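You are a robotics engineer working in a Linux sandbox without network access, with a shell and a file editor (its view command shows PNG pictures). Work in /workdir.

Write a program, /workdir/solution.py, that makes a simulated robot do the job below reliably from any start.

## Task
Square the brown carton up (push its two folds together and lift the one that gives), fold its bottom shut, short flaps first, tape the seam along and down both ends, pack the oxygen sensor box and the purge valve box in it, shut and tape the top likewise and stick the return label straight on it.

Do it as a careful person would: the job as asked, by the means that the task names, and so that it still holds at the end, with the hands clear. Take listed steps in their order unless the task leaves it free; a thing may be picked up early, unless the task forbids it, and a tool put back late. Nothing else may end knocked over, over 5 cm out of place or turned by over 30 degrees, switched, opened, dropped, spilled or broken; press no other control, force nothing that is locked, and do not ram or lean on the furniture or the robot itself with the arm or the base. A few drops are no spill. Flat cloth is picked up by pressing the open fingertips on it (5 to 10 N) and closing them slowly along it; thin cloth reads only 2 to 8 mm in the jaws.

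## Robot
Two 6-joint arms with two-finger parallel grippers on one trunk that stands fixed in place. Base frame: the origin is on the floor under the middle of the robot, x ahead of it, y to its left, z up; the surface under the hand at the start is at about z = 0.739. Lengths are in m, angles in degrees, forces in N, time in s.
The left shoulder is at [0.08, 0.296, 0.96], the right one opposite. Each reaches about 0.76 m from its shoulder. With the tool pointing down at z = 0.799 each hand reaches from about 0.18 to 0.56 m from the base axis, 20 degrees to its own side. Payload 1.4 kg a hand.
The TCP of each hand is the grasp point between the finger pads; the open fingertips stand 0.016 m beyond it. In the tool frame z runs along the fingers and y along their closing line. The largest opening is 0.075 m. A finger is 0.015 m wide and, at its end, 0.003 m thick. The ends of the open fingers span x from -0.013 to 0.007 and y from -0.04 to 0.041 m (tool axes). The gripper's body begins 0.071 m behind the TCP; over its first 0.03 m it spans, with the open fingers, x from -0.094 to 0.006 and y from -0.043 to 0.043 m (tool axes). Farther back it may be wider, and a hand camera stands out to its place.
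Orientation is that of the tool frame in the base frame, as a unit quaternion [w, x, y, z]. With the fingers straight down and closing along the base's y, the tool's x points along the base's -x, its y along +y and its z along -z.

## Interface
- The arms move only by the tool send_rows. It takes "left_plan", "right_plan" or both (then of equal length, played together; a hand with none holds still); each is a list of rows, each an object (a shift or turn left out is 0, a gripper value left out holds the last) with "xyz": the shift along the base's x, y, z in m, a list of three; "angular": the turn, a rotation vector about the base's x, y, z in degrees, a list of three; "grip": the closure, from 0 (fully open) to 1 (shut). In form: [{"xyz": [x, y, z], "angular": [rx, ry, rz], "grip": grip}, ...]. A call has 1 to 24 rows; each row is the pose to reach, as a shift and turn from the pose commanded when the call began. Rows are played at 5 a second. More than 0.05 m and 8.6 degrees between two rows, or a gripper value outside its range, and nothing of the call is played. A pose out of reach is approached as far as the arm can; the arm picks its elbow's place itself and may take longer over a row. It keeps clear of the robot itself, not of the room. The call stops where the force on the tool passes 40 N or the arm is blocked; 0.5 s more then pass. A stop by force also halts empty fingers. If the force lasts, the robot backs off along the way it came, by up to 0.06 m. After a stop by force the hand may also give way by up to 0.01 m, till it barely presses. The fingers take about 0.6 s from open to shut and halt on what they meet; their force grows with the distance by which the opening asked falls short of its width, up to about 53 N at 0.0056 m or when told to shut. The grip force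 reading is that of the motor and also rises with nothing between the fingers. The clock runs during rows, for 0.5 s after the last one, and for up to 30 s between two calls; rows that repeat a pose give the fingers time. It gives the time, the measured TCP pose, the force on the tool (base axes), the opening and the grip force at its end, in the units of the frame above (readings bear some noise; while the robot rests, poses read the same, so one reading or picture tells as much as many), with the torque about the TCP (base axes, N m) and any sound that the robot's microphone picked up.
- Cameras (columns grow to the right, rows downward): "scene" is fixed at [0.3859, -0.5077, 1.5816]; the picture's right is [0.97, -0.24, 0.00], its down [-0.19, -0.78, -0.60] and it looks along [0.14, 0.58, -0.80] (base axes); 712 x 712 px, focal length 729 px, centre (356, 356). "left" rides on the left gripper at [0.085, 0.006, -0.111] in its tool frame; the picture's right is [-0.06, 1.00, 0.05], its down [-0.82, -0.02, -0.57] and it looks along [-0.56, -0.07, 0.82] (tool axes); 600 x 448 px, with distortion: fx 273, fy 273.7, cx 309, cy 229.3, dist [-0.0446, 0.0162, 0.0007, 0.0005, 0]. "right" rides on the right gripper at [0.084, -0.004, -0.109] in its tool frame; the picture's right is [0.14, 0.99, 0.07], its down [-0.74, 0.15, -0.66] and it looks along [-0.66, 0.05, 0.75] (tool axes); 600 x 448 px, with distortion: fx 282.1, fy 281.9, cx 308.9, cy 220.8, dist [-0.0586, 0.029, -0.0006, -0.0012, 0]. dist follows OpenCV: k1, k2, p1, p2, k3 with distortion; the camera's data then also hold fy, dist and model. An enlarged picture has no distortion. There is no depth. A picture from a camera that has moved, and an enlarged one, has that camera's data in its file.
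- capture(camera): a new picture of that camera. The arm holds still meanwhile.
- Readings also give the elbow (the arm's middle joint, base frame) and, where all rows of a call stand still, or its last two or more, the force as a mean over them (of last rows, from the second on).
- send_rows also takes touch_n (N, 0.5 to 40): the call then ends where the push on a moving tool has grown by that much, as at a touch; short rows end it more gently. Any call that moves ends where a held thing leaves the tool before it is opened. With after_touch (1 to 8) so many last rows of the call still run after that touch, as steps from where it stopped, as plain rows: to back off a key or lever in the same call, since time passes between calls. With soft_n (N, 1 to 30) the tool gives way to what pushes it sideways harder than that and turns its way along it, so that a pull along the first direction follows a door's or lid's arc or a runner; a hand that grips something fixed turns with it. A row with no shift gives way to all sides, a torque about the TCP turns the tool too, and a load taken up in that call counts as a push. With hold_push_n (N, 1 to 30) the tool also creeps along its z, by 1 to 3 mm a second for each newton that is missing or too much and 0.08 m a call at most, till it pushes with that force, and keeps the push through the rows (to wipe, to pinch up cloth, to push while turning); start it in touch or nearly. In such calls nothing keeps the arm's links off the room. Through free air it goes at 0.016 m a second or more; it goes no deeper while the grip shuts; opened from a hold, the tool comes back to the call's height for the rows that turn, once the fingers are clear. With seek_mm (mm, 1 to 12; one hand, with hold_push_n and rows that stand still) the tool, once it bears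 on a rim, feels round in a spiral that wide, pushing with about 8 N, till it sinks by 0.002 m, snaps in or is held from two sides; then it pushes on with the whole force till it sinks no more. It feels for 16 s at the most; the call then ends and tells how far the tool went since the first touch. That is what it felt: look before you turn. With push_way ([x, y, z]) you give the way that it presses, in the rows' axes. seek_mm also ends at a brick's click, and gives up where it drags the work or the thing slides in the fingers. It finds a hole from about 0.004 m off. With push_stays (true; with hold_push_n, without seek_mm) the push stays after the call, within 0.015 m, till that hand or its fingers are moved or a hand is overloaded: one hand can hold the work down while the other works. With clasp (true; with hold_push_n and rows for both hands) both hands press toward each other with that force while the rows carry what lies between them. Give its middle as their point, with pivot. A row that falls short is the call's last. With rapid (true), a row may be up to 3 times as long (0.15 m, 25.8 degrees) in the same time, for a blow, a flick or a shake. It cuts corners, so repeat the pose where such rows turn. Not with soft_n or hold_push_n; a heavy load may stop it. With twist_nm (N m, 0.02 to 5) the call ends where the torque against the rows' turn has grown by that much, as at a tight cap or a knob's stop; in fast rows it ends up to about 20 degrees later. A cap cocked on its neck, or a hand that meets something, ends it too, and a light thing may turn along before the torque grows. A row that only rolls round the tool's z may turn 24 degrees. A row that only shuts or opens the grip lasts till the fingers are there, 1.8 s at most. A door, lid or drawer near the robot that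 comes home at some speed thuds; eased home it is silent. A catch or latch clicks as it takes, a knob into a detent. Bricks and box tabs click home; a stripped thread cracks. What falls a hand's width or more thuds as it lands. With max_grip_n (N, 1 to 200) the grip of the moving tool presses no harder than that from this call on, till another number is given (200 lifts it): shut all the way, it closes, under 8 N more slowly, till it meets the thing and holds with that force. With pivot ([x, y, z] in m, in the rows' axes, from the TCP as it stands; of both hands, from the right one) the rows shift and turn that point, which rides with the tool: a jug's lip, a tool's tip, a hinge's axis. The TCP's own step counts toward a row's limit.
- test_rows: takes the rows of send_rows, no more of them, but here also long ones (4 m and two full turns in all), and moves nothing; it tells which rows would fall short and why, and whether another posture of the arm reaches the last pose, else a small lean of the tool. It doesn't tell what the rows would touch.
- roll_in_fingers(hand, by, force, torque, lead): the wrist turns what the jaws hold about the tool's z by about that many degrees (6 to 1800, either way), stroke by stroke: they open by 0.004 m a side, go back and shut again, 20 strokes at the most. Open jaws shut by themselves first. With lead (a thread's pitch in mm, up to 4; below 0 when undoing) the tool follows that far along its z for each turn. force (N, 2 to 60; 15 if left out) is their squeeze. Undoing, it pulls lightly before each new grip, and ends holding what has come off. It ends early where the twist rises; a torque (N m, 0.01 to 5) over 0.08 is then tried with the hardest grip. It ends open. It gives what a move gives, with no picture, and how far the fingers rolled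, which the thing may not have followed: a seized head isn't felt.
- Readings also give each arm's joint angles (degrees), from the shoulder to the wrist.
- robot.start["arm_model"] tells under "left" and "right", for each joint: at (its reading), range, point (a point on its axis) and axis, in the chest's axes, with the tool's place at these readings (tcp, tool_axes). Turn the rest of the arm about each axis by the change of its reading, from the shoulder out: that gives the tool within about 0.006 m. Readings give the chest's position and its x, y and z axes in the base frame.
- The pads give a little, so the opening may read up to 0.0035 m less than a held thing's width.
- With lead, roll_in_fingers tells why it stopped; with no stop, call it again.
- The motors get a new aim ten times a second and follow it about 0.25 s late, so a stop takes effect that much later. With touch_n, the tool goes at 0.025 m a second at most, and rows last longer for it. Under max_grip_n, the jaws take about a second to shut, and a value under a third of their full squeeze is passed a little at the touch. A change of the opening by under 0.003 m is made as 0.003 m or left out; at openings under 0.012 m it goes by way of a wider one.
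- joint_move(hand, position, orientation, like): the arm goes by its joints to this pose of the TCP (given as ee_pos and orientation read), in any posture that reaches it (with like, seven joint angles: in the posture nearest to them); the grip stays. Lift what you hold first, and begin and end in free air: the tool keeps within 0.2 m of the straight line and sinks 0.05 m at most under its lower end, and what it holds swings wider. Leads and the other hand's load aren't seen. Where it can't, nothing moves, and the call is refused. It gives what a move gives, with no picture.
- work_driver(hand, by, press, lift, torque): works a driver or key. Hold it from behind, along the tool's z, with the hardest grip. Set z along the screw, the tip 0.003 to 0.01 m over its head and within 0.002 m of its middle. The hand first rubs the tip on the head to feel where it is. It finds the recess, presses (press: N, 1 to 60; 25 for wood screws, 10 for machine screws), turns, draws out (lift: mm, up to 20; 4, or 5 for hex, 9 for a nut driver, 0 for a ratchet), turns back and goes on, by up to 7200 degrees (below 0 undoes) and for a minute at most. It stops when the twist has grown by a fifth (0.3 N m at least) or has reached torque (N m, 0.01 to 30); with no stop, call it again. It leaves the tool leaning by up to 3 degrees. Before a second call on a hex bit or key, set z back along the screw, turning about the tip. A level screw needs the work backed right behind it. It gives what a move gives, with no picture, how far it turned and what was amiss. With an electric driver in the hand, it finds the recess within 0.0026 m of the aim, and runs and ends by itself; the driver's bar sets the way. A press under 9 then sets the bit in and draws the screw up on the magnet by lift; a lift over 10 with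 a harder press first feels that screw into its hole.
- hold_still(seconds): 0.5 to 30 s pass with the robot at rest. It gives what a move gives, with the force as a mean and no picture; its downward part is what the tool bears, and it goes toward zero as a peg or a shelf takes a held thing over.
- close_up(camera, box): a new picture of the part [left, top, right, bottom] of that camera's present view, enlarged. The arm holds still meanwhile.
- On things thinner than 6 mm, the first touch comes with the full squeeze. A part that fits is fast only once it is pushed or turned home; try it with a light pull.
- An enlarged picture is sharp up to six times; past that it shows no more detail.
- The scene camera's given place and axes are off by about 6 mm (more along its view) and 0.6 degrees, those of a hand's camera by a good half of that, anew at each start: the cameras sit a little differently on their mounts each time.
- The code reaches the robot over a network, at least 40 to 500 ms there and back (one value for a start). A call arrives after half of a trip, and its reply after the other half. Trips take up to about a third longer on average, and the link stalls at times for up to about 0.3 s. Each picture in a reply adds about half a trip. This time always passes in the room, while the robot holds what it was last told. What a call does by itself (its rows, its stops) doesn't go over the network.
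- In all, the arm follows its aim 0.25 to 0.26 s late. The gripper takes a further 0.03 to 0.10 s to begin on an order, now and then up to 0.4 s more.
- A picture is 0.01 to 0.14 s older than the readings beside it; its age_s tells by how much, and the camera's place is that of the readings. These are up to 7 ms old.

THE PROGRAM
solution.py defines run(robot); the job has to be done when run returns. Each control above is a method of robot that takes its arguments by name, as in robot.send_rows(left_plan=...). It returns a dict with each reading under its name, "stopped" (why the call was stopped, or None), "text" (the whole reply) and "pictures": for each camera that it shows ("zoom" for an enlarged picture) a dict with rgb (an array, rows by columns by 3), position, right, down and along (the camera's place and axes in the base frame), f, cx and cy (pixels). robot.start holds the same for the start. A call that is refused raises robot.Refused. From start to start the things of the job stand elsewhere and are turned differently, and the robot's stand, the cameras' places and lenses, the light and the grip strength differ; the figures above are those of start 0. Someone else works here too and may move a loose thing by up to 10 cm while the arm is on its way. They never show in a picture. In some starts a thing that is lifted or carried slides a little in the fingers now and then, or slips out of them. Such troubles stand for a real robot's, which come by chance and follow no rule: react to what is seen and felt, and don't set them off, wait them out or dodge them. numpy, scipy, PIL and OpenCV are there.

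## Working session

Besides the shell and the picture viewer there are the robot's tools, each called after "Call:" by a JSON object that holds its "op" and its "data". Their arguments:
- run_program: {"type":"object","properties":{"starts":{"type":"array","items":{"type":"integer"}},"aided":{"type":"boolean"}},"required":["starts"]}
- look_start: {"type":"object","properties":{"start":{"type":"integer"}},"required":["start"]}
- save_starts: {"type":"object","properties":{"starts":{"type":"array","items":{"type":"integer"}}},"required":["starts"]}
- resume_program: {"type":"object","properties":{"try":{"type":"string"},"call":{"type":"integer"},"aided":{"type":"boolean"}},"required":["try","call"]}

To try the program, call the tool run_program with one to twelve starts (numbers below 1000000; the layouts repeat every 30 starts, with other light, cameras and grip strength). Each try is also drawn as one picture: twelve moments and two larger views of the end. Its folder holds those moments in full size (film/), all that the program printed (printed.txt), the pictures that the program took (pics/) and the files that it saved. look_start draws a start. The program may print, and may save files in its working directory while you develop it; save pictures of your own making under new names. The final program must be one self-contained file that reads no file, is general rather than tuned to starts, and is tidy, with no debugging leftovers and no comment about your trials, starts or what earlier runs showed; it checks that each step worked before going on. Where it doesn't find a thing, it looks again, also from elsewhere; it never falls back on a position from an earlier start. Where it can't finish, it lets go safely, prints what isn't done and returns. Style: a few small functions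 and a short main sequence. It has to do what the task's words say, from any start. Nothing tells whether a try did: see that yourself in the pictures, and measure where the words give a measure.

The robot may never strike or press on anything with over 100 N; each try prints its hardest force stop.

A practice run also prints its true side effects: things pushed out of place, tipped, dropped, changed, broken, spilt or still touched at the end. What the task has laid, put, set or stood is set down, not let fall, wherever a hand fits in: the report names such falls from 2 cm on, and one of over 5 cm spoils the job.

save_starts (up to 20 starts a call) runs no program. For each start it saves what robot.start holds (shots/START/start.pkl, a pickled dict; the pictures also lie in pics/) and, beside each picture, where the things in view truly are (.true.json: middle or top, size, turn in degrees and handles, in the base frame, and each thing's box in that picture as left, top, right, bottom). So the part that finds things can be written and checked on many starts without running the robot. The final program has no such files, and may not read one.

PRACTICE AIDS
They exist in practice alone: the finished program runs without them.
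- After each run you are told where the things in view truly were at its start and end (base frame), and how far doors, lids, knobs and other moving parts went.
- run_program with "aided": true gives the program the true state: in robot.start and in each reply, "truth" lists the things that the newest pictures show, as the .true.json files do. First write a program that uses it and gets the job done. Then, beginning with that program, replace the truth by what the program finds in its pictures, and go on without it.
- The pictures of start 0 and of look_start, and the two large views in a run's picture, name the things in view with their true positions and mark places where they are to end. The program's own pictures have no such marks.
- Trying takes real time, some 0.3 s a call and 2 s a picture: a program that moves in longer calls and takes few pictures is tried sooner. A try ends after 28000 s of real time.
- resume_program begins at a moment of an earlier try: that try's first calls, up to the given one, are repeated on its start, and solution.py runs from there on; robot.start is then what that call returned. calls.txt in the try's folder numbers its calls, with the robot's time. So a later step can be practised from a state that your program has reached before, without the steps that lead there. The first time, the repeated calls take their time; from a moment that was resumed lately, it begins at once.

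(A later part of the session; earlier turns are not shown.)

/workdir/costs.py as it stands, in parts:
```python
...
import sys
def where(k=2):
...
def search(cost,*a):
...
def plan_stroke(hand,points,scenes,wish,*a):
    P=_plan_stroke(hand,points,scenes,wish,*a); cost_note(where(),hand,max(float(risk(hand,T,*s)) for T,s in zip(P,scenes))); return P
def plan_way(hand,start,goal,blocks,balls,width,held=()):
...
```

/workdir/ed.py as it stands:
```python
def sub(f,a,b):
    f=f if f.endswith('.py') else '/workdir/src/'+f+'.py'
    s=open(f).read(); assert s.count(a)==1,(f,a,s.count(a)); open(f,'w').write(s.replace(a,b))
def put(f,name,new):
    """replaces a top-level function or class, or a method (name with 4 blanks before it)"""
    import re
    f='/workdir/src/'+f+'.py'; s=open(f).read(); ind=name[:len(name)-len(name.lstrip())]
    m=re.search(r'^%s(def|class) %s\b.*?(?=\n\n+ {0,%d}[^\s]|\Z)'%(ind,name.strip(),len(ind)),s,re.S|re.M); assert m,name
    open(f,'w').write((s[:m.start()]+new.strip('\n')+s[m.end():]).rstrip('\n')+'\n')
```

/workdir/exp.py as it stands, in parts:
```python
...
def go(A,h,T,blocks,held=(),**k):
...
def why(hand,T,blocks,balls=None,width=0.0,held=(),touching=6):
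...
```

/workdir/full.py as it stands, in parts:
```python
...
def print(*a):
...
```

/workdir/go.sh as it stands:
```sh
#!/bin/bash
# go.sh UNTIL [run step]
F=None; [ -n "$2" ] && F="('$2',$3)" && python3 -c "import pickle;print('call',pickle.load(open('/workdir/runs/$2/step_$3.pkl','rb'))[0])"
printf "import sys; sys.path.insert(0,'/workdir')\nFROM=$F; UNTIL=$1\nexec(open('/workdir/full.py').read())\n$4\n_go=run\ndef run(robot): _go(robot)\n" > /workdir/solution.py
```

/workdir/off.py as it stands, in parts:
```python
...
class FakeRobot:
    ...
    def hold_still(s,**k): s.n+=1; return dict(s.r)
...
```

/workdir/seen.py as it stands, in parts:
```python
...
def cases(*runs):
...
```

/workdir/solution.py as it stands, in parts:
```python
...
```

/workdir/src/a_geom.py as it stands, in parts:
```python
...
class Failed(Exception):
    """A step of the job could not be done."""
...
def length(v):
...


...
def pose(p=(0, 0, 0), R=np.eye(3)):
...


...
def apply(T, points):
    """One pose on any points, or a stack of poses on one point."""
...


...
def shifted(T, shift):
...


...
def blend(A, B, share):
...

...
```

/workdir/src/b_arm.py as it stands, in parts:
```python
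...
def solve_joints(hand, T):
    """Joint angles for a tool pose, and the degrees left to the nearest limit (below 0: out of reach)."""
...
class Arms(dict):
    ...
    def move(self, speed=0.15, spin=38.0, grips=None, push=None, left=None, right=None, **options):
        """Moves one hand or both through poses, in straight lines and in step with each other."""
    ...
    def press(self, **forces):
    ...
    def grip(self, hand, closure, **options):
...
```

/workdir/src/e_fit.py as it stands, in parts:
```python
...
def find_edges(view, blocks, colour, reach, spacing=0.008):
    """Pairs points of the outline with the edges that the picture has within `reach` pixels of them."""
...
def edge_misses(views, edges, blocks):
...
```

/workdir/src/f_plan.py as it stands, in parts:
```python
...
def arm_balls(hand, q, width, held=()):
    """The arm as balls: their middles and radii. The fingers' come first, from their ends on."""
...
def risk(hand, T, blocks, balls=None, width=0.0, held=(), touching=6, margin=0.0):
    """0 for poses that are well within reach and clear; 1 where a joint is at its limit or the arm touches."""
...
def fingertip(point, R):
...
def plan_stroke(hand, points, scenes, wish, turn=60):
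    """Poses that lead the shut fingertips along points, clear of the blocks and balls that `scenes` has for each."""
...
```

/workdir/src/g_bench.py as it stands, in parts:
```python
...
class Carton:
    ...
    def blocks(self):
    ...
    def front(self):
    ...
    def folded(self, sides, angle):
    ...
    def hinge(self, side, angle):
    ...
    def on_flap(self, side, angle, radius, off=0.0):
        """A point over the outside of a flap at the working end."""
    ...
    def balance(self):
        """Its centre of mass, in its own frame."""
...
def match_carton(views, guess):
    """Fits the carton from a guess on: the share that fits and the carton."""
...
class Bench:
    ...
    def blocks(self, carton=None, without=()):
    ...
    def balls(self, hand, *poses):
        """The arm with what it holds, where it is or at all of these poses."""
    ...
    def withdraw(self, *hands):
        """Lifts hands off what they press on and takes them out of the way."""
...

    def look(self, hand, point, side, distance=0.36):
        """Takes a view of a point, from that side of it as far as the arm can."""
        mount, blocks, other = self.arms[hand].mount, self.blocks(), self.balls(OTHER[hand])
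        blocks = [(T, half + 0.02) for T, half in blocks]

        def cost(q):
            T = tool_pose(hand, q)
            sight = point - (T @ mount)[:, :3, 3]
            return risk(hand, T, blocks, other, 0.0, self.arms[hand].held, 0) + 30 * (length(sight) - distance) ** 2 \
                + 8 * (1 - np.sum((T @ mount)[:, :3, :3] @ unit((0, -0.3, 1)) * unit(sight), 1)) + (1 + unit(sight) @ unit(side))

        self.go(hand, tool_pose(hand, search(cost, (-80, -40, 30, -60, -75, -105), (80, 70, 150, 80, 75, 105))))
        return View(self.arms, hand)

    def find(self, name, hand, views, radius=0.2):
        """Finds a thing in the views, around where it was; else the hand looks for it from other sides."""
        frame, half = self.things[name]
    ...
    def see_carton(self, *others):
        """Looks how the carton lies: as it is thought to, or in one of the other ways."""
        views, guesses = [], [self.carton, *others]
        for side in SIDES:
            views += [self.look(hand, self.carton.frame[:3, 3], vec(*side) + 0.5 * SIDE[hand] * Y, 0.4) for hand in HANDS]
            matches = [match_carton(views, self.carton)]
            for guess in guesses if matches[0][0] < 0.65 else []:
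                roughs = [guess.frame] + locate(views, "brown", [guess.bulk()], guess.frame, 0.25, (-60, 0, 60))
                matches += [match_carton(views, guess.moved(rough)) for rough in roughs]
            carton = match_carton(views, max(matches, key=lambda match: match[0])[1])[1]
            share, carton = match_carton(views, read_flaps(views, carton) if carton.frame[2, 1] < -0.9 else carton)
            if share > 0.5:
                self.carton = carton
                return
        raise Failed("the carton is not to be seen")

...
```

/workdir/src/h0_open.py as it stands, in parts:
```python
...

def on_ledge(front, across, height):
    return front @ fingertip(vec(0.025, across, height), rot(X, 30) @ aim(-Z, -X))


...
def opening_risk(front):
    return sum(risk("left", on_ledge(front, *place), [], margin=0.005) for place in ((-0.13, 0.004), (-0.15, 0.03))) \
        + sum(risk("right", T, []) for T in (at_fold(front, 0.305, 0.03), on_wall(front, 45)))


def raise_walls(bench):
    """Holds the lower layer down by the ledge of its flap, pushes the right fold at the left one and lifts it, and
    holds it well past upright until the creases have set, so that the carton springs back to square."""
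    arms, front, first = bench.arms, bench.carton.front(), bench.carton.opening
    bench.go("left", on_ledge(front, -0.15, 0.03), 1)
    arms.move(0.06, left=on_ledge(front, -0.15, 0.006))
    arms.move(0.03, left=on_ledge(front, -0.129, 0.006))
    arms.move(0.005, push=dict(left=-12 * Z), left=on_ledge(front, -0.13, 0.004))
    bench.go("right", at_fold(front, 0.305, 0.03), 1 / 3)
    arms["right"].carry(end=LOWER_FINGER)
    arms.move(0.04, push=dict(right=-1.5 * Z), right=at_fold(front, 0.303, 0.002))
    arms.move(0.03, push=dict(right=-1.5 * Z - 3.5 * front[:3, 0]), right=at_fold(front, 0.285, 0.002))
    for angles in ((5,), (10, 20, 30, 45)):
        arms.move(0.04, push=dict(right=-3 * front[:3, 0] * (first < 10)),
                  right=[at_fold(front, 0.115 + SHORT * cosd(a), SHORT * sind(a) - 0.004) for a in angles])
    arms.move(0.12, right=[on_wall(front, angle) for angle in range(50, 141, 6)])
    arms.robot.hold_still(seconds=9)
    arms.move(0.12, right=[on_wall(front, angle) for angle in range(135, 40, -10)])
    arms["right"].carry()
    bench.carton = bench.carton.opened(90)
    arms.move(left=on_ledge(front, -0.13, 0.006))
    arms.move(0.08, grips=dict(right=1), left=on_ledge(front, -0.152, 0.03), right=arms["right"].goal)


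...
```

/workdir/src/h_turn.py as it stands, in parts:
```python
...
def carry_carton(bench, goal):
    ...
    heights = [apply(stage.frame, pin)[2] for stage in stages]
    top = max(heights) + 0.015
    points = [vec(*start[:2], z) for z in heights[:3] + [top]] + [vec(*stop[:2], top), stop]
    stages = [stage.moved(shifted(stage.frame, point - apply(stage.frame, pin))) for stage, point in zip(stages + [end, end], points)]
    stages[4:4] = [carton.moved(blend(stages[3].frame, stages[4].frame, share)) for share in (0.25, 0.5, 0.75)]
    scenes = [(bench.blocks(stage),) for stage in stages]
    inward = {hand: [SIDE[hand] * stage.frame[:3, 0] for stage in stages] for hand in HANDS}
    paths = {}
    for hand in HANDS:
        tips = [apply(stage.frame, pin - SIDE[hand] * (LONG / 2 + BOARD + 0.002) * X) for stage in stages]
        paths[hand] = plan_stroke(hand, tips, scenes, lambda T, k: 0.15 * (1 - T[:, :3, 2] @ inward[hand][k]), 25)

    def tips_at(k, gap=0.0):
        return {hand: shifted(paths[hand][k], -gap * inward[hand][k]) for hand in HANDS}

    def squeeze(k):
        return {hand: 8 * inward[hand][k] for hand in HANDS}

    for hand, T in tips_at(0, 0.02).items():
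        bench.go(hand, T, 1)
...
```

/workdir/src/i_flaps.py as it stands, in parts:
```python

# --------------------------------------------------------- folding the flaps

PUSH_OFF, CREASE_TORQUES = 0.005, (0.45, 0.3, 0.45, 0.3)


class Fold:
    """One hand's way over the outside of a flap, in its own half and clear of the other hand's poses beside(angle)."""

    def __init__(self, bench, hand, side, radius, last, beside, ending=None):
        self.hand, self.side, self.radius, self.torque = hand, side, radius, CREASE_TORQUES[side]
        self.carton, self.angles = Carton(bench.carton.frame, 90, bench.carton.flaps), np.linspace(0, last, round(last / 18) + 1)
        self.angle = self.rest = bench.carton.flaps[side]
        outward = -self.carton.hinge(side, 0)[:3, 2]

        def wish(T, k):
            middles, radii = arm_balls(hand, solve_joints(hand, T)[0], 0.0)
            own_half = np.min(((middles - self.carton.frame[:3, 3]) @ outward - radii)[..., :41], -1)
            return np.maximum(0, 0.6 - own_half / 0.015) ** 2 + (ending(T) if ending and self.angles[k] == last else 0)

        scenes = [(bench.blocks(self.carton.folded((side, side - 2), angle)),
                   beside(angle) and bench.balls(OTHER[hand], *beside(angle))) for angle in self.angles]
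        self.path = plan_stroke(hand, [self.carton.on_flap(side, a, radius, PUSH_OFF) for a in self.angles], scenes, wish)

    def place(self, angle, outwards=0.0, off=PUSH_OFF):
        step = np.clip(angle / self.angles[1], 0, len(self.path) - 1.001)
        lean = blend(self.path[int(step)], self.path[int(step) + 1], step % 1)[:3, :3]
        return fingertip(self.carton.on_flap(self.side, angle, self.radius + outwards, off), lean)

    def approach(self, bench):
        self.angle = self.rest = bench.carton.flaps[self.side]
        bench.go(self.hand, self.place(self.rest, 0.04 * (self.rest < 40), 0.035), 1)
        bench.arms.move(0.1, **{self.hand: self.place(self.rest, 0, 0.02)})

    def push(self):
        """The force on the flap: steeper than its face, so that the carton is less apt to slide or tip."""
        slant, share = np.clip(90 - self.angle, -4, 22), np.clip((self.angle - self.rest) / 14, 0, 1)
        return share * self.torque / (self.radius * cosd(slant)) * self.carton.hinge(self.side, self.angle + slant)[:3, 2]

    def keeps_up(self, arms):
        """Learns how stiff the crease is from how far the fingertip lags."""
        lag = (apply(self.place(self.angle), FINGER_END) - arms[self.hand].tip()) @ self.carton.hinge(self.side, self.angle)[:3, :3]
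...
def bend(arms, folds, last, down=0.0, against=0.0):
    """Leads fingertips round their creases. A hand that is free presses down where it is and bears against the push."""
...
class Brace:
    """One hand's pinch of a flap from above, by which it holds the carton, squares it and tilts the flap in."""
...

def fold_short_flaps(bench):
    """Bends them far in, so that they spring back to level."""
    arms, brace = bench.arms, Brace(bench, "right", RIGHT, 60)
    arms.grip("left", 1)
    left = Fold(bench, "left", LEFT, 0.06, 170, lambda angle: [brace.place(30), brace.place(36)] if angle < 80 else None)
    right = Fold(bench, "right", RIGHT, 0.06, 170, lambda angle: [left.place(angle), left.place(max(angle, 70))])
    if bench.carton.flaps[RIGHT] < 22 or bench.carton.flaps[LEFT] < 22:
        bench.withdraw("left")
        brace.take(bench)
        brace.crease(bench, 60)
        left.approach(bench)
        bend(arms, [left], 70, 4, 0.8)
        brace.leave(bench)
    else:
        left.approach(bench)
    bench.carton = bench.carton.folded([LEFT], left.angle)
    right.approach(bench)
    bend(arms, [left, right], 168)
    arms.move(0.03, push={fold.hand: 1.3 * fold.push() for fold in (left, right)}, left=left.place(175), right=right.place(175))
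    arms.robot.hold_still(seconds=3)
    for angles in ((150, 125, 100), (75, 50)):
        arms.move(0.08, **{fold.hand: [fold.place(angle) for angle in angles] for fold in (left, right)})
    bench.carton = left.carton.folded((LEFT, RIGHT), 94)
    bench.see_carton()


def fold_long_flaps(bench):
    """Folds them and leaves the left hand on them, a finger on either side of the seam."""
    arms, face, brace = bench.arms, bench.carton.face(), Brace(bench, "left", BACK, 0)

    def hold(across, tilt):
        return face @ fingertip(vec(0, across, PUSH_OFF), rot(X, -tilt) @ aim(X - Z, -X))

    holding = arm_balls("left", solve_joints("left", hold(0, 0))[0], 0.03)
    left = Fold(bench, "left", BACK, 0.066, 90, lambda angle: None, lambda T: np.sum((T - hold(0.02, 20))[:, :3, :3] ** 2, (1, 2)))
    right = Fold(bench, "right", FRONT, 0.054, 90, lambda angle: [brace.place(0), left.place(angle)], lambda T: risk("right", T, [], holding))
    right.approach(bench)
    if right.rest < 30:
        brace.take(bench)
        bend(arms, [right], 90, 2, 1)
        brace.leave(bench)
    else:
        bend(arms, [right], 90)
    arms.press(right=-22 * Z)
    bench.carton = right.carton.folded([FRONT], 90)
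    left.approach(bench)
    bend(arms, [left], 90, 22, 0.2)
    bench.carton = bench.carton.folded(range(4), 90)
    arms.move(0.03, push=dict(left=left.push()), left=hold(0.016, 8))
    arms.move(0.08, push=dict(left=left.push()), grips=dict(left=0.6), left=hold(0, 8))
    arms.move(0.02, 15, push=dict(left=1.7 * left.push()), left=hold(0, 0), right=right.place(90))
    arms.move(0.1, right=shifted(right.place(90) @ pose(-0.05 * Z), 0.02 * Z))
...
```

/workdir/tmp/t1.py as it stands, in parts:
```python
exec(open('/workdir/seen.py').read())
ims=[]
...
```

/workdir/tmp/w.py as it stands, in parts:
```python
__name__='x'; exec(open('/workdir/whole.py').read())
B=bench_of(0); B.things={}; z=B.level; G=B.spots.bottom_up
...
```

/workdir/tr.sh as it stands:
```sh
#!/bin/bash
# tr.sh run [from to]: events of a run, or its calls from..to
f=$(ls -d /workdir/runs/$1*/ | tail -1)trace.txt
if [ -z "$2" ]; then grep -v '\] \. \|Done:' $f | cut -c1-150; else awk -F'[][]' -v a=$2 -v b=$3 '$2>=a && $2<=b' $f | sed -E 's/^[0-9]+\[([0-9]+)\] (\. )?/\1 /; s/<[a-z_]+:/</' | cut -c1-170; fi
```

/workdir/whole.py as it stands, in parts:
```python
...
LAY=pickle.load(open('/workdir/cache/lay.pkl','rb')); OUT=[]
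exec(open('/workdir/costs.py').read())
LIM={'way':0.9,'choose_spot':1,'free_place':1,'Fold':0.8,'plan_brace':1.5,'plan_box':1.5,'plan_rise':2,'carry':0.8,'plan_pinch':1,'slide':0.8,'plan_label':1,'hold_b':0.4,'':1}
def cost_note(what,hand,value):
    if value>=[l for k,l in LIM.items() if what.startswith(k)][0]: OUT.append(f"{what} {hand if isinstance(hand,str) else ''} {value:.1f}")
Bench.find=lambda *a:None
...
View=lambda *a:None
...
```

```bash
cd /workdir && python3 - <<'E'
from ed import *
put('h0_open','on_ledge','''
def on_ledge(front, across, height, lean=30):
    return front @ fingertip(vec(0.025, across, height), rot(X, lean) @ aim(-Z, -X))
''')
sub('h0_open','''    bench.go("left", on_ledge(front, -0.15, 0.03), 1)
    arms.move(0.06, left=on_ledge(front, -0.15, 0.006))
    arms.move(0.03, left=on_ledge(front, -0.129, 0.006))
    arms.move(0.005, push=dict(left=-12 * Z), left=on_ledge(front, -0.13, 0.004))
''','''    bench.go("left", on_ledge(front, -0.15, 0.03), 1)
    arms.move(0.06, left=on_ledge(front, -0.148, 0.0075, 16))
    arms.move(0.03, left=on_ledge(front, -0.129, 0.0075, 16))
    arms.move(0.005, 15, push=dict(left=front[:3, :3] @ (0, 2, -8)), left=on_ledge(front, -0.131, 0.004, 16))
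    arms.move(0.005, 15, push=dict(left=front[:3, :3] @ (0, 3, -12)), left=on_ledge(front, -0.131, 0.004))
''')
sub('h0_open','''for place in ((-0.13, 0.004), (-0.15, 0.03)))''','''for place in ((-0.13, 0.004, 16), (-0.15, 0.03)))''')
put('i_flaps','    push','''
    def push(self):
        share = np.clip((self.angle - self.rest) / 14, 0, 1)
        return share * self.torque / self.radius * self.carton.hinge(self.side, self.angle)[:3, 2]
''')
put('i_flaps','Brace','''
class Pinch:
    """One hand's pinch of a flap from above, by which it holds the carton or tilts the flap in by up to `most`."""

    def __init__(self, bench, hand, side, most):
        self.hand, self.side, self.carton = hand, side, bench.carton

        def grasp(x):
            return fingertip(vec(x[..., 2], -0.06, 0), aim(x[..., :1] * X + Y, np.sign(x[..., 1:2]) * X))

        def cost(x):
            return x[:, 0] ** 2 + (x[:, 2] / 0.08) ** 2 + sum(
                risk(hand, self.carton.hinge(side, angle) @ shifted(grasp(x), -off * Y),
                     bench.blocks(self.carton.folded([side], angle)), None, width, (), 24)
                for angle, off, width in ((0, 0.05, 0.04), (0, 0, 0.04), (most / 2, 0.05, 0.04), (most, 0, 0)))

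        self.grasp = grasp(search(cost, (-1.2, -1, -0.05), (1.2, 1, 0.05), 60, 4))

    def place(self, angle, off=0.0):
        return self.carton.hinge(self.side, angle) @ shifted(self.grasp, -off * Y)

    def take(self, bench):
        rest = self.carton.flaps[self.side]
        bench.go(self.hand, self.place(rest, 0.05), 0.5)
        bench.arms.move(0.1, **{self.hand: self.place(rest)})
        if bench.arms.grip(self.hand, 1) < 0.001:
            raise Failed("the hand missed the flap")

    def leave(self, bench):
        bench.arms.move(**{self.hand: bench.arms[self.hand].goal})
        bench.arms.grip(self.hand, 0.5)
        bench.arms.move(**{self.hand: self.place(bench.carton.flaps[self.side], 0.05)})


def crease(bench, side, most):
    """Tilts a short flap in until it keeps half of that angle, which also squares the walls."""
    arms, pinch, rest = bench.arms, Pinch(bench, "right", side, most), bench.carton.flaps[side]
    bench.withdraw("left")
    pinch.take(bench)
    arms.move(0.06, 30, push=dict(right=-5 * Z), right=[pinch.place(angle) for angle in np.linspace(rest, most, 7)[1:]])
    arms.robot.hold_still(seconds=4)
    arms.move(0.06, 30, right=[pinch.place(share * most) for share in (0.83, 0.67, 0.5)])
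    bench.carton = bench.carton.folded([side], most / 2)
    pinch.leave(bench)
    bench.see_carton()


def overbend(bench, last):
    """Bends both short flaps far in and holds them there until the creases have set."""
    arms = bench.arms
    arms.move(grips=dict(left=1, right=1), **{hand: arms[hand].goal for hand in HANDS})
    left = Fold(bench, "left", LEFT, 0.06, last, lambda angle: None)
    right = Fold(bench, "right", RIGHT, 0.06, last, lambda angle: [left.place(angle)])
    left.approach(bench)
    right.approach(bench)
    bend(arms, [left, right], last)
    arms.robot.hold_still(seconds=5)
    for angles in ((140, 120, 100), (75, 50)):
        arms.move(0.08, **{fold.hand: [fold.place(angle) for angle in angles] for fold in (left, right)})
    bench.carton = left.carton.folded((LEFT, RIGHT), 0.58 * last)
    bench.see_carton()
''')
put('i_flaps','fold_short_flaps','''
def fold_short_flaps(bench):
    """Bends them just so far past level that they spring back to level."""
    for side in (LEFT, RIGHT):
        if bench.carton.flaps[side] < 20:
            crease(bench, side, 58)
    for last in (158, 167, 175):
        overbend(bench, last)
        if min(bench.carton.flaps[[LEFT, RIGHT]]) > 86:
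            return
    raise Failed("the short flaps do not stay down")
''')
sub('i_flaps','Brace(bench, "left", BACK, 0)','Pinch(bench, "left", BACK, 0)')
sub('/workdir/whole.py',"'plan_brace':1.5","'Pinch':0.8")
sub('/workdir/costs.py',"cost_note(where(),hand,max(float(risk(hand,T,*s)) for T,s in zip(P,scenes))); return P","r=[float(risk(hand,T,*s)) for T,s in zip(P,scenes)]; k=int(np.argmax(r)); cost_note(where(),hand+' %d/%d'%(k,len(r))+why(hand,P[k],*scenes[k]).split(']')[1],r[k]); return P")
E
grep -n "def why" -A8 exp.py; python3 whole.py 6 0 5
```

```text
60:def why(hand,T,blocks,balls=None,width=0.0,held=(),touching=6):
61-    q,spare=solve_joints(hand,T); m,r=arm_balls(hand,q,width,held)
62-    names=['fing']*24+['body']*9+['wrist']*3+['brack']*4+['cam']+['l3']*3+['fore']*4+['elbow']+['upper']*2+['held']*len(held)
63-    o=[]
64-    for tag,bl,ba in (('table',blocks[:1],None),('things',blocks[1:],None),('trunk',TRUNK,None),('arm',[],balls)):
65-        g=gaps(m,r,bl,ba); k=touching+np.argmin((g/np.clip(r,0.005,0.022))[touching:])
66-        if g[k]<0.6*np.clip(r[k],0.005,0.022): o.append('%s-%s %.0f'%(names[k],tag,1000*g[k]))
67-    return '%s spare %.0f %s'%(q.round().astype(int),spare,' '.join(o))
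0 #0 #1 #2 #3 #4; Pinch 1.0; Pinch 1.3 #5; Pinch 0.9 7s 196 calls
5 #0 #1 #2 #3 #4; Pinch 1.0; Pinch 1.3 #5; Pinch 0.9 7s 199 calls
```

```bash
cd /workdir && ./go.sh 13 089_start4 2
```

```text
call 45
```

Call:
{"op": "resume_program", "data": {"try": "089_start4", "call": 45, "aided": true}}

```text
start 4: the program ran to its end; ended at 362 s after 134 calls; force stops 0; side effects: none; picture: runs/096_start4/film.png
truly, at the start (base frame, m): brown carton middle [0.398, -0.053, 0.734], turned -48.0 degrees; oxygen sensor box middle [0.331, 0.153, 0.75], turned -99.0 degrees; brown carton inside top [0.364, -0.083, 0.821], turned -48.0 degrees; purge valve box middle [0.447, 0.256, 0.753], turned 146.0 degrees; return label middle [0.569, 0.211, 0.807], turned -92.0 degrees; brown carton left bottom flap middle [0.307, -0.087, 0.741], turned to 0.0 degrees (shut 90.0, open 0.0); brown carton front bottom flap middle [0.327, -0.116, 0.734], turned to 0.0 degrees (shut 90.0, open 0.0); brown carton left wall middle [0.374, -0.027, 0.741], turned to 2.0 degrees (shut 90.0, open 0.0); brown carton left top flap middle [0.442, 0.033, 0.741], turned to 0.0 degrees (shut 90.0, open 0.0); brown carton front top flap middle [0.468, 0.009, 0.734], turned to 0.0 degrees (shut 90.0, open 0.0); brown carton back bottom flap middle [0.44, -0.243, 0.744], turned to 0.0 degrees (shut 90.0, open 0.0); label feeder middle [0.595, 0.21, 0.77], turned -92.0 degrees; brown carton back wall middle [0.51, -0.181, 0.744], turned to 178.0 degrees (shut 90.0, open 0.0); brown carton right bottom flap middle [0.466, -0.267, 0.737], turned to -0.0 degrees (shut 90.0, open 0.0); brown carton right wall middle [0.534, -0.207, 0.737], turned to 2.0 degrees (shut 90.0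, open 0.0); brown carton back top flap middle [0.581, -0.118, 0.744], turned to 0.0 degrees (shut 90.0, open 0.0)
truly, at the end (base frame, m): brown carton middle [0.316, -0.127, 0.869], turned -69.0 degrees; oxygen sensor box middle [0.397, 0.381, 0.75], turned 8.0 degrees; brown carton inside top [0.397, -0.095, 0.913], turned -69.0 degrees; purge valve box middle [0.447, 0.256, 0.753], turned 146.0 degrees; return label middle [0.569, 0.211, 0.807], turned -92.0 degrees; brown carton front bottom flap middle [0.348, -0.114, 0.945], turned to 53.4 degrees (shut 90.0, open 0.0); brown carton right bottom flap middle [0.442, -0.213, 0.959], turned to -1.5 degrees (shut 90.0, open 0.0); brown carton left wall middle [0.355, 0.015, 0.869], turned to 87.8 degrees (shut 90.0, open 0.0); brown carton back bottom flap middle [0.48, -0.07, 0.962], turned to 1.2 degrees (shut 90.0, open 0.0); brown carton left bottom flap middle [0.369, -0.025, 0.913], turned to 92.7 degrees (shut 90.0, open 0.0); label feeder middle [0.595, 0.21, 0.77], turned -92.0 degrees
truly, parts that move: brown carton left bottom flap turns from 90 (shut) to 0 (open) degrees: 0 at the start, -0.3 to 154.6 on the way, 92.7 at the end; brown carton front bottom flap turns from 90 (shut) to 0 (open) degrees: 0 at the start, -2.3 to 90.3 on the way, 53.4 at the end; brown carton left wall turns from 90 (shut) to 0 (open) degrees: 2 at the start, 2 to 135 on the way, 87.8 at the end; brown carton left top flap turns from 90 (shut) to 0 (open) degrees: 0 at the start, 0 to 0 on the way, -0 at the end; brown carton front top flap turns from 90 (shut) to 0 (open) degrees: 0 at the start, -0.2 to 3.4 on the way, -0.1 at the end; brown carton back bottom flap turns from 90 (shut) to 0 (open) degrees: 0 at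 the start, -4.9 to 4.3 on the way, 1.2 at the end; brown carton back wall turns from 90 (shut) to 0 (open) degrees: 178 at the start, 45 to 178 on the way, 92.2 at the end; brown carton right bottom flap turns from 90 (shut) to 0 (open) degrees: -0 at the start, -3.7 to 3.4 on the way, -1.5 at the end
5[171] Trouble: out of reach
5[179] Stopped: out of reach. Not done: shutting and taping the bottom, turni
calls 179 287 s real
```

```bash
cd /workdir && ./tr.sh 096; ./tr.sh 096 68 70;  ./tr.sh 096 95 122
```

```text
2[45] STEP squaring the carton up
2[50] seen 0.97 off 0 -1 0, 0 0 0 op 2 fl 0 0 0 0 / 2 fl 0 0 0 0
2[65] seen 0.95 off 0 -1 1, 0 0 0 op 2 fl 0 0 0 0 / 2 fl 0 0 0 0
2[84] seen 0.87 off 0 0 0, 0 0 0 op 92 fl 0 0 0 0 / 92 fl 0 0 0 0
3[84] STEP standing it on its end
3[96] seen 0.73 off 0 -1 0, 0 0 0 op 74 fl 0 1 0 0 / 74 fl 0 0 0 0
4[96] STEP folding the bottom's short flaps
4[96] cost Pinch [-0.4   0.21 -0.  ] 1.36
4[111] seen 0.73 off 1 1 0, 0 0 0 op 86 fl -1 1 0 29 / 86 fl 0 88 0 29
4[150] seen 0.70 off -1 -2 0, 0 0 0 op 88 fl -2 -2 0 99 / 87 fl 0 88 4 100
5[150] STEP shutting and taping the bottom
5[150] cost Pinch [-0.93  0.87  0.03] 1.01
5[171] ! [171] right hand out of reach, approached as far as the arm can row 3 (row 3: the arm would meet the robot's body; short by 0.004 m and 1.0 d
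5[171] ! Trouble: out of reach
5[177] ! [177] right hand out of reach, approached as far as the arm can row 1 (row 1: the arm would meet the robot's body; short by 0.027 m and 0.0 d
5[179] ! [179] right hand out of reach, approached as far as the arm can row 15 (row 15: the arm can't take that pose from this posture; short by 0.01
5[179] ! Stopped: out of reach. Not done: shutting and taping the bottom, turning the carton over, packing the purge valve box, packing the oxygen sen
68 raise_walls:56<80 off 2 -1 1, 0 0 -1 op 2 fl 0 0 0 0 | -2 1 1 F -2 5 1 ; 1 1 0 F 1 0 -1 
69 raise_walls:57<80 off 2 -1 1, 0 0 -1 op 2 fl 0 0 0 0 | 1 3 -1 F -1 -2 10 ; 1 1 0 F 0 0 -1 
70 raise_walls:58<80 off 2 -1 1, 0 0 -1 op 2 fl 0 0 0 0 | 1 3 -2 F 0 -4 11 ; 1 1 0 F 0 1 0 
95 go:120<142 off -9 18 0, 0 0 0 op 74 fl 0 1 0 0 | -1 0 -1 F 1 0 1 ; 1 0 -1 F 1 -1 1 
96 seen 0.73 off 0 -1 0, 0 0 0 op 74 fl 0 1 0 0 / 74 fl 0 0 0 0
96 ! Done: standing it on its end
96 STEP folding the bottom's short flaps
96 cost Pinch [-0.4   0.21 -0.  ] 1.36
97 go:120<129 off 0 -1 0, 0 0 0 op 74 fl 0 1 0 0 | 23 -29 3 F -1 0 -1 ; 1 0 -1 F 0 -1 1 
98 go:120<129 off 0 -1 0, 0 0 0 op 74 fl 0 1 0 0 | -1 -1 0 F 0 -1 0 ; 1 0 -1 F 1 -2 2 
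99 go:120<86 off 0 -1 0, 0 0 0 op 74 fl 0 1 0 0 | -1 0 0 F 1 -1 1 ; -1 0 0 F -5 -6 -3 
100 take:87<101 off 0 -1 0, 0 0 0 op 74 fl 0 1 0 0 | -1 -1 0 F 2 0 2 ; -1 -1 1 F 2 2 3 
101 take:88<101 off 0 -1 0, 0 0 0 op 74 fl 0 1 0 0 | -1 -1 0 F 1 0 1 ; -1 -2 -1 F 2 4 1 
102 crease:102<130 off -20 -14 0, 0 0 -13 op 86 fl -1 1 0 56 | -1 -1 0 F 2 0 1 ; 1 -2 1 F 0 -1 8 
103 crease:103<130 off -20 -14 0, 0 0 -13 op 86 fl -1 1 0 57 | -1 -1 0 F 1 1 1 ; 1 -2 1 F 0 0 6 
104 crease:104<130 off -21 -11 0, 0 0 -12 op 86 fl -1 1 0 29 | -1 -1 0 F 2 0 2 ; 0 0 0 F -4 -2 0 
105 leave:92<106 off -21 -11 0, 0 0 -12 op 86 fl -1 1 0 29 | -1 -1 0 F 1 -1 2 ; 0 0 0 F -2 -1 1 
106 leave:93<106 off -21 -11 0, 0 0 -12 op 86 fl -1 1 0 29 | -1 -1 0 F 0 1 2 ; 1 0 0 F -2 -2 0 
107 leave:94<106 off -21 -11 0, 0 0 -12 op 86 fl -1 1 0 29 | -1 -1 0 F 2 1 1 ; 1 -1 -4 F 0 0 -2 
108 go:120<142 off -21 -11 0, 0 0 -12 op 86 fl -1 1 0 29 | 1 -1 0 F -2 0 -1 ; 1 -1 -4 F 0 1 -1 
110 go:120<142 off -21 -11 0, 0 0 -12 op 86 fl -1 1 0 29 | 1 -1 0 F -2 1 0 ; 1 -3 0 F -1 1 0 
111 seen 0.73 off 1 1 0, 0 0 0 op 86 fl -1 1 0 29 / 86 fl 0 88 0 29
112 overbend:113<132 off 1 1 0, 0 0 0 op 86 fl -1 1 0 29 | 1 -1 0 F -2 1 -2 ; 1 -3 -1 F 2 -1 2 
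113 go:120<33 off 1 1 0, 0 0 0 op 86 fl -1 1 0 29 | -3 5 0 F 0 0 0 ; 1 -3 -1 F 2 -2 1 
114 go:120<33 off 1 1 0, 0 0 0 op 86 fl -1 1 0 29 | -1 2 0 F -2 2 -1 ; 1 -3 -1 F 1 0 1 
115 approach:34<116 off 1 1 0, 0 0 0 op 86 fl -1 1 0 29 | 1 0 2 F 4 -4 2 ; 1 -3 -1 F 1 -2 0 
116 go:120<33 off 1 1 0, 0 0 0 op 86 fl -1 1 0 29 | 1 1 1 F 3 -2 1 ; -52 -43 90 F 1 -1 0 
117 go:120<33 off 1 1 0, 0 0 0 op 86 fl -1 1 0 29 | 1 1 1 F 2 -2 1 ; -1 -3 0 F -1 -1 1 
118 approach:34<117 off 1 1 0, 0 0 0 op 86 fl -1 1 0 29 | 1 1 1 F 2 -2 2 ; 1 -2 0 F 0 -1 2 
119 bend:58<118 off 1 0 0, 0 0 0 op 86 fl -1 1 0 34 | 4 -2 1 F -5 4 -2 ; -1 -2 2 F 0 0 2 
120 bend:58<118 off 4 -6 0, 0 0 0 op 86 fl -1 1 0 41 | 5 -8 0 F -3 3 0 ; -1 -2 2 F 0 0 2 
121 bend:58<118 off 4 -6 0, 0 0 0 op 86 fl -1 1 0 41 | 5 -8 1 F -2 3 0 ; -1 -2 2 F 0 -1 1 
122 bend:58<118 off 4 -6 0, 0 0 0 op 86 fl -1 1 0 40 | 5 -7 1 F 0 1 0 ; -1 -2 2 F 0 0 1 
```

```bash
cd /workdir && ./tr.sh 096 136 146; ./tr.sh 096 155 171; python3 wy.py 096_start4 169 171 r; cat seen.py
```

```text
136 bend:58<118 off -1 -3 0, 0 0 -1 op 88 fl -2 -2 0 105 | 1 0 -3 F -2 2 2 ; -1 -5 -6 F -4 0 1 
137 bend:58<118 off -1 -3 0, 0 0 -1 op 88 fl -2 -2 0 108 | 1 -2 4 F -4 4 1 ; -1 -5 -4 F -4 -1 -1 
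138 bend:58<118 off -1 -3 0, 0 0 -1 op 88 fl -2 -2 0 120 | 1 -1 2 F 1 -1 3 ; -1 -5 -3 F -4 0 -1 
139 bend:58<118 off -1 -2 0, 0 0 -1 op 88 fl -2 -3 0 130 | 2 0 2 F -2 0 1 ; 0 -6 -2 F 0 1 2 
140 bend:58<118 off -1 1 0, 0 0 -1 op 87 fl -2 -4 0 140 | 0 2 0 F -3 2 0 ; -1 -4 -1 F 0 1 1 
141 bend:58<118 off -1 1 0, 0 0 -1 op 87 fl -2 0 0 147 | 0 1 1 F -3 1 1 ; -2 -2 1 F 2 1 4 
142 bend:58<118 off -1 4 0, 0 0 0 op 89 fl -2 1 0 154 | 2 2 0 F -3 1 0 ; 0 0 4 F 3 3 5 
143 overbend:119<132 off -1 4 0, 0 0 0 op 89 fl -2 0 0 155 | 1 3 0 F -2 1 0 ; 1 -2 4 F 1 2 4 
144 overbend:121<132 off -1 -1 0, 0 0 -1 op 88 fl -2 -2 0 99 | 1 2 -1 F -2 2 -2 ; 1 0 1 F 4 0 0 
145 overbend:121<132 off 0 -2 0, 0 0 -2 op 88 fl -2 -2 0 99 | 1 0 1 F 3 -4 1 ; 1 0 -1 F 0 0 -1 
146 go:120<142 off 0 -2 0, 0 0 -2 op 88 fl -2 -2 0 99 | 0 0 3 F 1 0 -1 ; 1 0 -1 F 0 0 -1 
155 take:87<150 off -1 -2 0, 0 0 0 op 88 fl -2 -2 0 99 | 0 -1 -1 F 0 0 -1 ; 0 -1 0 F 0 0 1 
156 take:88<150 off -2 -2 0, 0 0 0 op 88 fl -1 -2 3 98 | 0 0 -1 F 2 0 0 ; 0 -1 0 F -1 0 1 
157 bend:58<151 off -3 -2 0, 0 0 0 op 88 fl 7 -2 3 94 | -3 -2 -1 F 3 -1 1 ; 2 -3 2 F -4 -1 -1 
158 bend:58<151 off -2 -2 0, 0 0 0 op 88 fl 14 -2 4 94 | -4 -3 0 F 11 0 5 ; 3 -4 1 F -8 -2 2 
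159 bend:58<151 off -1 -2 0, 0 0 0 op 88 fl 21 -2 4 94 | -4 -2 0 F 8 0 1 ; 3 -3 1 F -8 -5 3 
160 bend:58<151 off -1 -1 0, 0 0 0 op 88 fl 28 -2 4 94 | -3 -1 -1 F 5 2 0 ; 2 -4 0 F -7 -2 4 
161 bend:58<151 off -1 -1 0, 0 0 0 op 88 fl 38 -2 4 94 | -3 -1 -1 F 3 2 0 ; 2 -3 0 F -5 -3 6 
162 bend:58<151 off -1 -1 0, 0 0 0 op 88 fl 46 -2 4 94 | -3 -1 -1 F 7 -1 3 ; 2 -4 0 F -5 -4 6 
163 bend:58<151 off -1 -1 0, 0 0 0 op 88 fl 57 -2 4 94 | -3 -1 -1 F 4 1 1 ; 2 -3 -2 F -4 -2 6 
164 bend:58<151 off -1 -1 0, 0 0 0 op 88 fl 66 -2 4 94 | -3 -1 -1 F 5 -2 2 ; 1 -2 -2 F -2 0 7 
165 bend:58<151 off -1 -1 0, 0 0 0 op 88 fl 76 -2 4 93 | -2 -1 -1 F 0 2 0 ; -1 -1 -4 F -1 0 7 
166 bend:58<151 off -1 -1 0, 0 0 0 op 88 fl 83 -2 4 93 | -1 0 -1 F 0 1 1 ; -1 -1 -2 F 0 0 6 
167 bend:58<151 off -1 -1 0, 0 0 0 op 88 fl 90 -2 4 93 | -1 1 -1 F -2 0 0 ; -1 0 0 F 0 -1 8 
168 leave:92<152 off -1 -1 0, 0 0 0 op 88 fl 90 -2 4 93 | -1 1 -1 F 3 -1 0 ; -1 0 -1 F 1 0 7 
169 leave:93<152 off -1 -1 0, 0 0 0 op 88 fl 90 -2 1 93 | -1 1 -1 F 3 -2 0 ; -1 0 -1 F 0 0 6 
170 leave:94<152 off -1 -1 0, 0 0 0 op 88 fl 90 -2 1 93 | 1 0 2 F -6 4 -5 ; -1 0 -1 F 1 0 7 
171 ! [171] right hand out of reach, approached as far as the arm can row 3 (row 3: the arm would meet the robot's body; short by 0.004 m and 1.0 degrees)
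171 fold_long_flaps:155<110 off -1 -1 0, 0 0 0 op 88 fl 90 -2 1 93 | 1 1 2 F -4 3 -2 ; -2 -2 -3 F 1 0 12 
171 ! Trouble: out of reach
169 [ -1 -33   5] z[-0.33  0.9  -0.29] [ 23 -11 160 -42 -18  -1] spare 15  |
170 [ -1 -33   5] z[-0.33  0.9  -0.29] [ 23 -11 160 -42 -18  -1] spare 15  |
171 [  0 -34   3] z[-0.33  0.9  -0.29] [ 23 -10 161 -42 -18  -1] spare 14  |
"""recorded looks at the carton: cases() -> tag, views, bench dict, guess, true carton"""
import os; os.environ['OMP_NUM_THREADS']=os.environ['OPENBLAS_NUM_THREADS']='1'
exec(open('/workdir/off.py').read())
import glob,re
def view_of(run,n):
    d,b,fresh=pickle.load(open(f'/workdir/runs/{run}/view_{n}.pkl','rb'))
    v=View.__new__(View); v.__dict__.update(d); v.maps={}; v.tones=np.log(cv2.GaussianBlur(v.rgb,(0,0),0.7).astype(np.float32)+60); return v,b,fresh
def cases(*runs):
    for run in runs:
        ns=sorted(int(f.split('_')[-1][:-4]) for f in glob.glob(f'/workdir/runs/{run}/view_*.pkl')); L=harness.readlog(run); R=types.SimpleNamespace(truth={})
        seen=[int(n) for n in re.findall(r'\[(\d+)\] seen',open(f'/workdir/runs/{run}/trace.txt').read())]
        for l in L:
            harness.Log.note(R,l['reply']); R.mem=l['mem']
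            if l['n'] in seen:
                vs=[view_of(run,n) for n in [n for n in ns if n<=l['n']][-2:]]; e=Carton(**vs[0][1]['carton'])
                yield f"{run}:{l['n']}",[v[0] for v in vs],vs[0][1],e,canon(Carton(*harness.true_carton(R,globals(),None)),e)
```

```bash
cd /workdir && cat > tmp/rf.py <<'E'
exec(open('/workdir/seen.py').read())
for tag,vs,b,e,t in cases('096_start4'):
    if not tag.endswith((':111',':150')): continue
    c=match_carton(vs,t)[1]; ims=[]
    for a in (0,4,30,60,84,88,92):
        bl=c.folded([RIGHT],a).blocks(); ed=[find_edges(v,bl,'brown',3) for v in vs]
        print(tag,a,np.sum(1/(1+(edge_misses(vs,ed,bl)/2)**2)).round(),sum(len(x[0]) for x in ed))
    if tag.endswith('111'):
      for v in vs:
        im=v.rgb.copy(); i,l,at,w,f=find_edges(v,c.blocks(),'brown',3)
        for p,ok in zip(at,f): cv2.circle(im,tuple(p.astype(int)),1,(0,255,0) if ok else (255,0,0),-1)
        ims.append(im)
      cv2.imwrite('/workdir/tmp/a.png',np.hstack(ims)[...,::-1])
E
python3 tmp/rf.py
```

```text
096_start4:111 0 343.0 594
096_start4:111 4 348.0 581
096_start4:111 30 335.0 581
096_start4:111 60 336.0 597
096_start4:111 84 345.0 579
096_start4:111 88 350.0 587
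096_start4:111 92 347.0 583
096_start4:150 0 328.0 569
096_start4:150 4 294.0 560
096_start4:150 30 286.0 563
096_start4:150 60 284.0 563
096_start4:150 84 289.0 553
096_start4:150 88 302.0 563
096_start4:150 92 297.0 578
```

View /workdir/tmp/a.png

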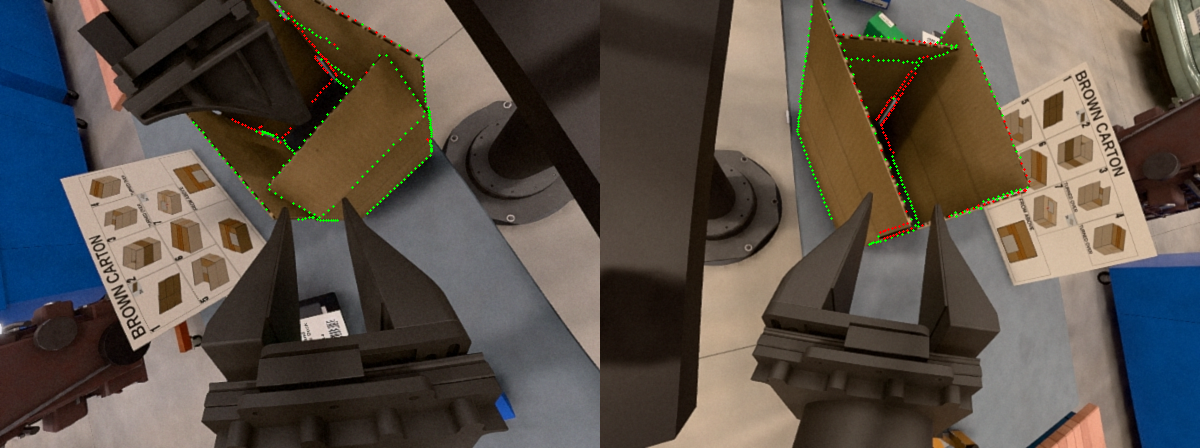

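```bash
cd /workdir && python3 - <<'E'
from ed import *
sub('g_bench','''    def look(self, hand, point, side, distance=0.36):
        """Takes a view of a point, from that side of it as far as the arm can."""
''','''    def turn_to(self, hand, point, side, distance):
        """Aims the hand's camera at a point, from that side of it as far as the arm can."""
''')
sub('g_bench','''(80, 70, 150, 80, 75, 105))))
        return View''','''(80, 70, 150, 80, 75, 105))))

    def look(self, hand, point, side, distance=0.36):
        self.turn_to(hand, point, side, distance)
        return View''')
sub('g_bench','''            views += [self.look(hand, self.carton.frame[:3, 3], vec(*side) + 0.5 * SIDE[hand] * Y, 0.4) for hand in HANDS]
''','''            for hand in HANDS:
                self.turn_to(hand, self.carton.frame[:3, 3], vec(*side) + 0.5 * SIDE[hand] * Y, 0.4)
            views += [View(self.arms, hand) for hand in HANDS]
''')
sub('g_bench','''            if share > 0.5:
                self.carton''','''            if share > 0.5 and (side == SIDES[-1] or abs(carton.flaps - self.carton.flaps).max() < 15):
                self.carton''')
sub('g_bench','''"""Looks how the carton lies: as it is thought to, or in one of the other ways."""''','''"""Looks how the carton lies: as it is thought to, or in one of the other ways. A surprise gets more looks."""''')
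open('src/i_flaps.py','w').write('''

# --------------------------------------------------------- folding the flaps

PUSH_OFF, CREASE_TORQUES = 0.005, (0.45, 0.3, 0.45, 0.3)


def plan_crease(bench, hand, square, side, most):
    """A pinch of a flap from above, in the frame of its crease, with which it can be tilted in that far."""
    stages = ((bench.carton, 0, 0.05, 0.04), (bench.carton, 0, 0, 0.04), (square, most, 0, 0), (square, most / 2, 0.05, 0.04))

    def grasp(x):
        return fingertip(vec(x[..., 2], -0.06, 0), aim(x[..., :1] * X + Y, np.sign(x[..., 1:2]) * X))

    def cost(x):
        return x[:, 0] ** 2 + (x[:, 2] / 0.08) ** 2 + sum(
            risk(hand, carton.hinge(side, angle) @ shifted(grasp(x), -off * Y),
                 bench.blocks(carton.folded([side], angle)), None, width, (), 24) for carton, angle, off, width in stages)

    return grasp(search(cost, (-1.2, -1, -0.05), (1.2, 1, 0.05), 60, 4))


def crease(bench, hand, side, most):
    """Pinches a flap, draws the carton to its place by it and tilts it in, until it keeps half of that angle."""
    arms, carton, rest = bench.arms, bench.carton, bench.carton.flaps[side]
    square = Carton(bench.spots.top_up if carton.flaps[4] > 45 else bench.spots.bottom_up, 90, carton.flaps)
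    grasp = plan_crease(bench, hand, square, side, most)
    bench.withdraw(OTHER[hand])
    bench.go(hand, carton.hinge(side, rest) @ pose(-0.05 * Y) @ grasp, 0.5)
    arms.move(0.1, **{hand: carton.hinge(side, rest) @ grasp})
    if arms.grip(hand, 1) < 0.001:
        raise Failed("the hand missed the flap")
    arms.move(0.06, 20, **{hand: square.hinge(side, rest) @ grasp})
    arms.move(0.06, 30, push={hand: -5 * Z}, **{hand: list(square.hinge(side, np.linspace(rest, most, 7)) @ grasp)})
    arms.robot.hold_still(seconds=4)
    arms.move(0.06, 30, **{hand: list(square.hinge(side, most * vec(0.85, 0.7, 0.52)) @ grasp)})
    arms.grip(hand, 0.5)
    arms.move(**{hand: square.hinge(side, most / 2) @ pose(-0.05 * Y) @ grasp})
    bench.carton = square.folded([side], most / 2)
    bench.see_carton()


class Fold:
    """One hand's way over the outside of a flap, in its own half and clear of the other hand's fold."""

    def __init__(self, bench, hand, side, radius, last, beside=None, ending=None):
        self.hand, self.side, self.radius, self.torque = hand, side, radius, CREASE_TORQUES[side]
        self.carton = Carton(bench.carton.frame, 90, bench.carton.flaps)
        self.angle = self.rest = bench.carton.flaps[side]
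        self.angles = np.linspace(18, last, round(last / 18))
        outward = -self.carton.hinge(side, 0)[:3, 2]

        def wish(T, k):
            middles, radii = arm_balls(hand, solve_joints(hand, T)[0], 0.0)
            own_half = np.min(((middles - self.carton.frame[:3, 3]) @ outward - radii)[..., :41], -1)
            return np.maximum(0, 0.6 - own_half / 0.015) ** 2 + (ending(T) if ending and self.angles[k] == last else 0)

        scenes = [(bench.blocks(self.carton.folded((side, side - 2), angle)),
                   beside and bench.balls(beside.hand, beside.place(angle))) for angle in self.angles]
        self.path = plan_stroke(hand, [self.carton.on_flap(side, a, radius, PUSH_OFF) for a in self.angles], scenes, wish)

    def place(self, angle, off=PUSH_OFF):
        step = np.interp(angle, self.angles[[0, -1]], (0, len(self.path) - 1.001))
        lean = blend(self.path[int(step)], self.path[int(step) + 1], step % 1)[:3, :3]
        return fingertip(self.carton.on_flap(self.side, angle, self.radius, off), lean)

    def push(self):
        share = np.clip((self.angle - self.rest) / 14, 0, 1)
        return share * self.torque / self.radius * self.carton.hinge(self.side, self.angle)[:3, 2]

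    def keeps_up(self, arms):
        """Learns how stiff the crease is from how far the fingertip lags."""
        lag = apply(self.place(self.angle), FINGER_END) - arms[self.hand].tip()
        usual = CREASE_TORQUES[self.side]
        self.torque = max(0.4 * usual, self.torque + 11 * lag @ self.carton.hinge(self.side, self.angle)[:3, 2])
        if self.torque > 3.2 * usual or length(lag) > 0.04:
            raise Failed("a flap did not fold")
        return abs(lag @ self.carton.hinge(self.side, self.angle)[:3, 2]) < 0.006


def bend(bench, folds, last):
    """Leads both fingertips round their creases together, so that their pushes balance."""
    arms, first = bench.arms, min(fold.rest for fold in folds)
    for fold in folds:
        bench.go(fold.hand, fold.place(fold.rest, 0.035), 1)
    arms.move(0.06, **{fold.hand: fold.place(fold.rest, 0.008) for fold in folds})
    for angle in np.linspace(first + 5, last, int((last - first) / 9) + 1):
        for fold in folds:
            fold.angle = max(fold.angle, angle)
        for _ in range(4):
            arms.move(0.06, push={fold.hand: fold.push() for fold in folds},
                      **{fold.hand: fold.place(fold.angle) for fold in folds})
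            if all([fold.keeps_up(arms) for fold in folds]):
                break


def fold_short_flaps(bench):
    """Bends them just so far past level that they spring back to level."""
    for side in (LEFT, RIGHT):
        if bench.carton.flaps[side] < 18:
            crease(bench, "right", side, 58)
    for last in (158, 167, 175):
        left = Fold(bench, "left", LEFT, 0.06, last)
        right = Fold(bench, "right", RIGHT, 0.06, last, left)
        bend(bench, (left, right), last)
        bench.arms.robot.hold_still(seconds=5)
        for angles in ((140, 120, 100), (75, 50)):
            bench.arms.move(0.08, **{fold.hand: [fold.place(angle) for angle in angles] for fold in (left, right)})
        bench.carton = left.carton.folded((LEFT, RIGHT), 92)
        bench.see_carton()
        if min(bench.carton.flaps[[LEFT, RIGHT]]) > 86:
            return
    raise Failed("the short flaps do not stay down")


def fold_long_flaps(bench):
    """Folds them and leaves the left hand on them, a finger on either side of the seam."""
    for side, most in ((FRONT, 46), (BACK, 50)):
        if bench.carton.flaps[side] < 15:
            crease(bench, "left", side, most)
    arms, face = bench.arms, bench.carton.face()

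    def hold(across, tilt):
        return face @ fingertip(vec(0, across, PUSH_OFF), rot(X, -tilt) @ aim(X - Z, -X))

    holding = arm_balls("left", solve_joints("left", hold(0, 0))[0], 0.03)
    left = Fold(bench, "left", BACK, 0.066, 90, None, lambda T: np.sum((T - hold(0.02, 20))[:, :3, :3] ** 2, (1, 2)))
    right = Fold(bench, "right", FRONT, 0.054, 90, left, lambda T: risk("right", T, [], holding))
    bend(bench, (left, right), 90)
    bench.carton = bench.carton.folded(range(4), 90)
    arms.move(0.03, push=dict(left=left.push(), right=1.3 * right.push()), left=hold(0.016, 8), right=right.place(90))
    arms.move(0.08, push=dict(left=left.push()), grips=dict(left=0.6), left=hold(0, 8))
    arms.move(0.02, 15, push=dict(left=1.7 * left.push()), left=hold(0, 0), right=right.place(90))
    arms.move(0.1, right=shifted(right.place(90) @ pose(-0.05 * Z), 0.02 * Z))
    arms.press(left=-22 * Z)
''')
sub('/workdir/whole.py',"'Pinch':0.8","'plan_crease':0.3")
sub('/workdir/whole.py',"{hand if isinstance(hand,str) else ''}","{hand if isinstance(hand,str) or what=='plan_crease' else ''}")
E
python3 whole.py 11 0 5
```

```text
0 #0 #1 #2 #3 #4; plan_crease [-0.34 0.81 0.03] 1.0; plan_crease [ 0.42 -0.23 -0.03] 1.3 #5; plan_crease [ 0.76 -0.26 -0.02] 1.0; plan_crease [-1.2  0.73 0. ] 4.7 #6 #7 #8 #9; plan_crease [-0.17 0.51 0.04] 0.6; plan_crease [ 0.18 -0.27 -0.03] 0.8 #10; plan_crease [ 0.35 -0.51 -0.01] 0.4; plan_crease [-0.46 0.16 0.01] 4.3 21s 382 calls
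5 #0 #1 #2 #3 #4; plan_crease [-0.34 0.81 0.03] 1.0; plan_crease [ 0.36 -0.05 -0.03] 1.3 #5; plan_crease [ 0.74 -0.29 -0.02] 1.0; plan_crease [-1.2  0.73 0. ] 4.7 #6 #7 #8 #9; plan_crease [-0.17 0.51 0.04] 0.6; plan_crease [ 0.22 -0.16 -0.03] 0.8 #10; plan_crease [ 0.37 -0.46 -0.01] 0.4; plan_crease [-0.46 0.16 0.01] 4.3 18s 385 calls
```

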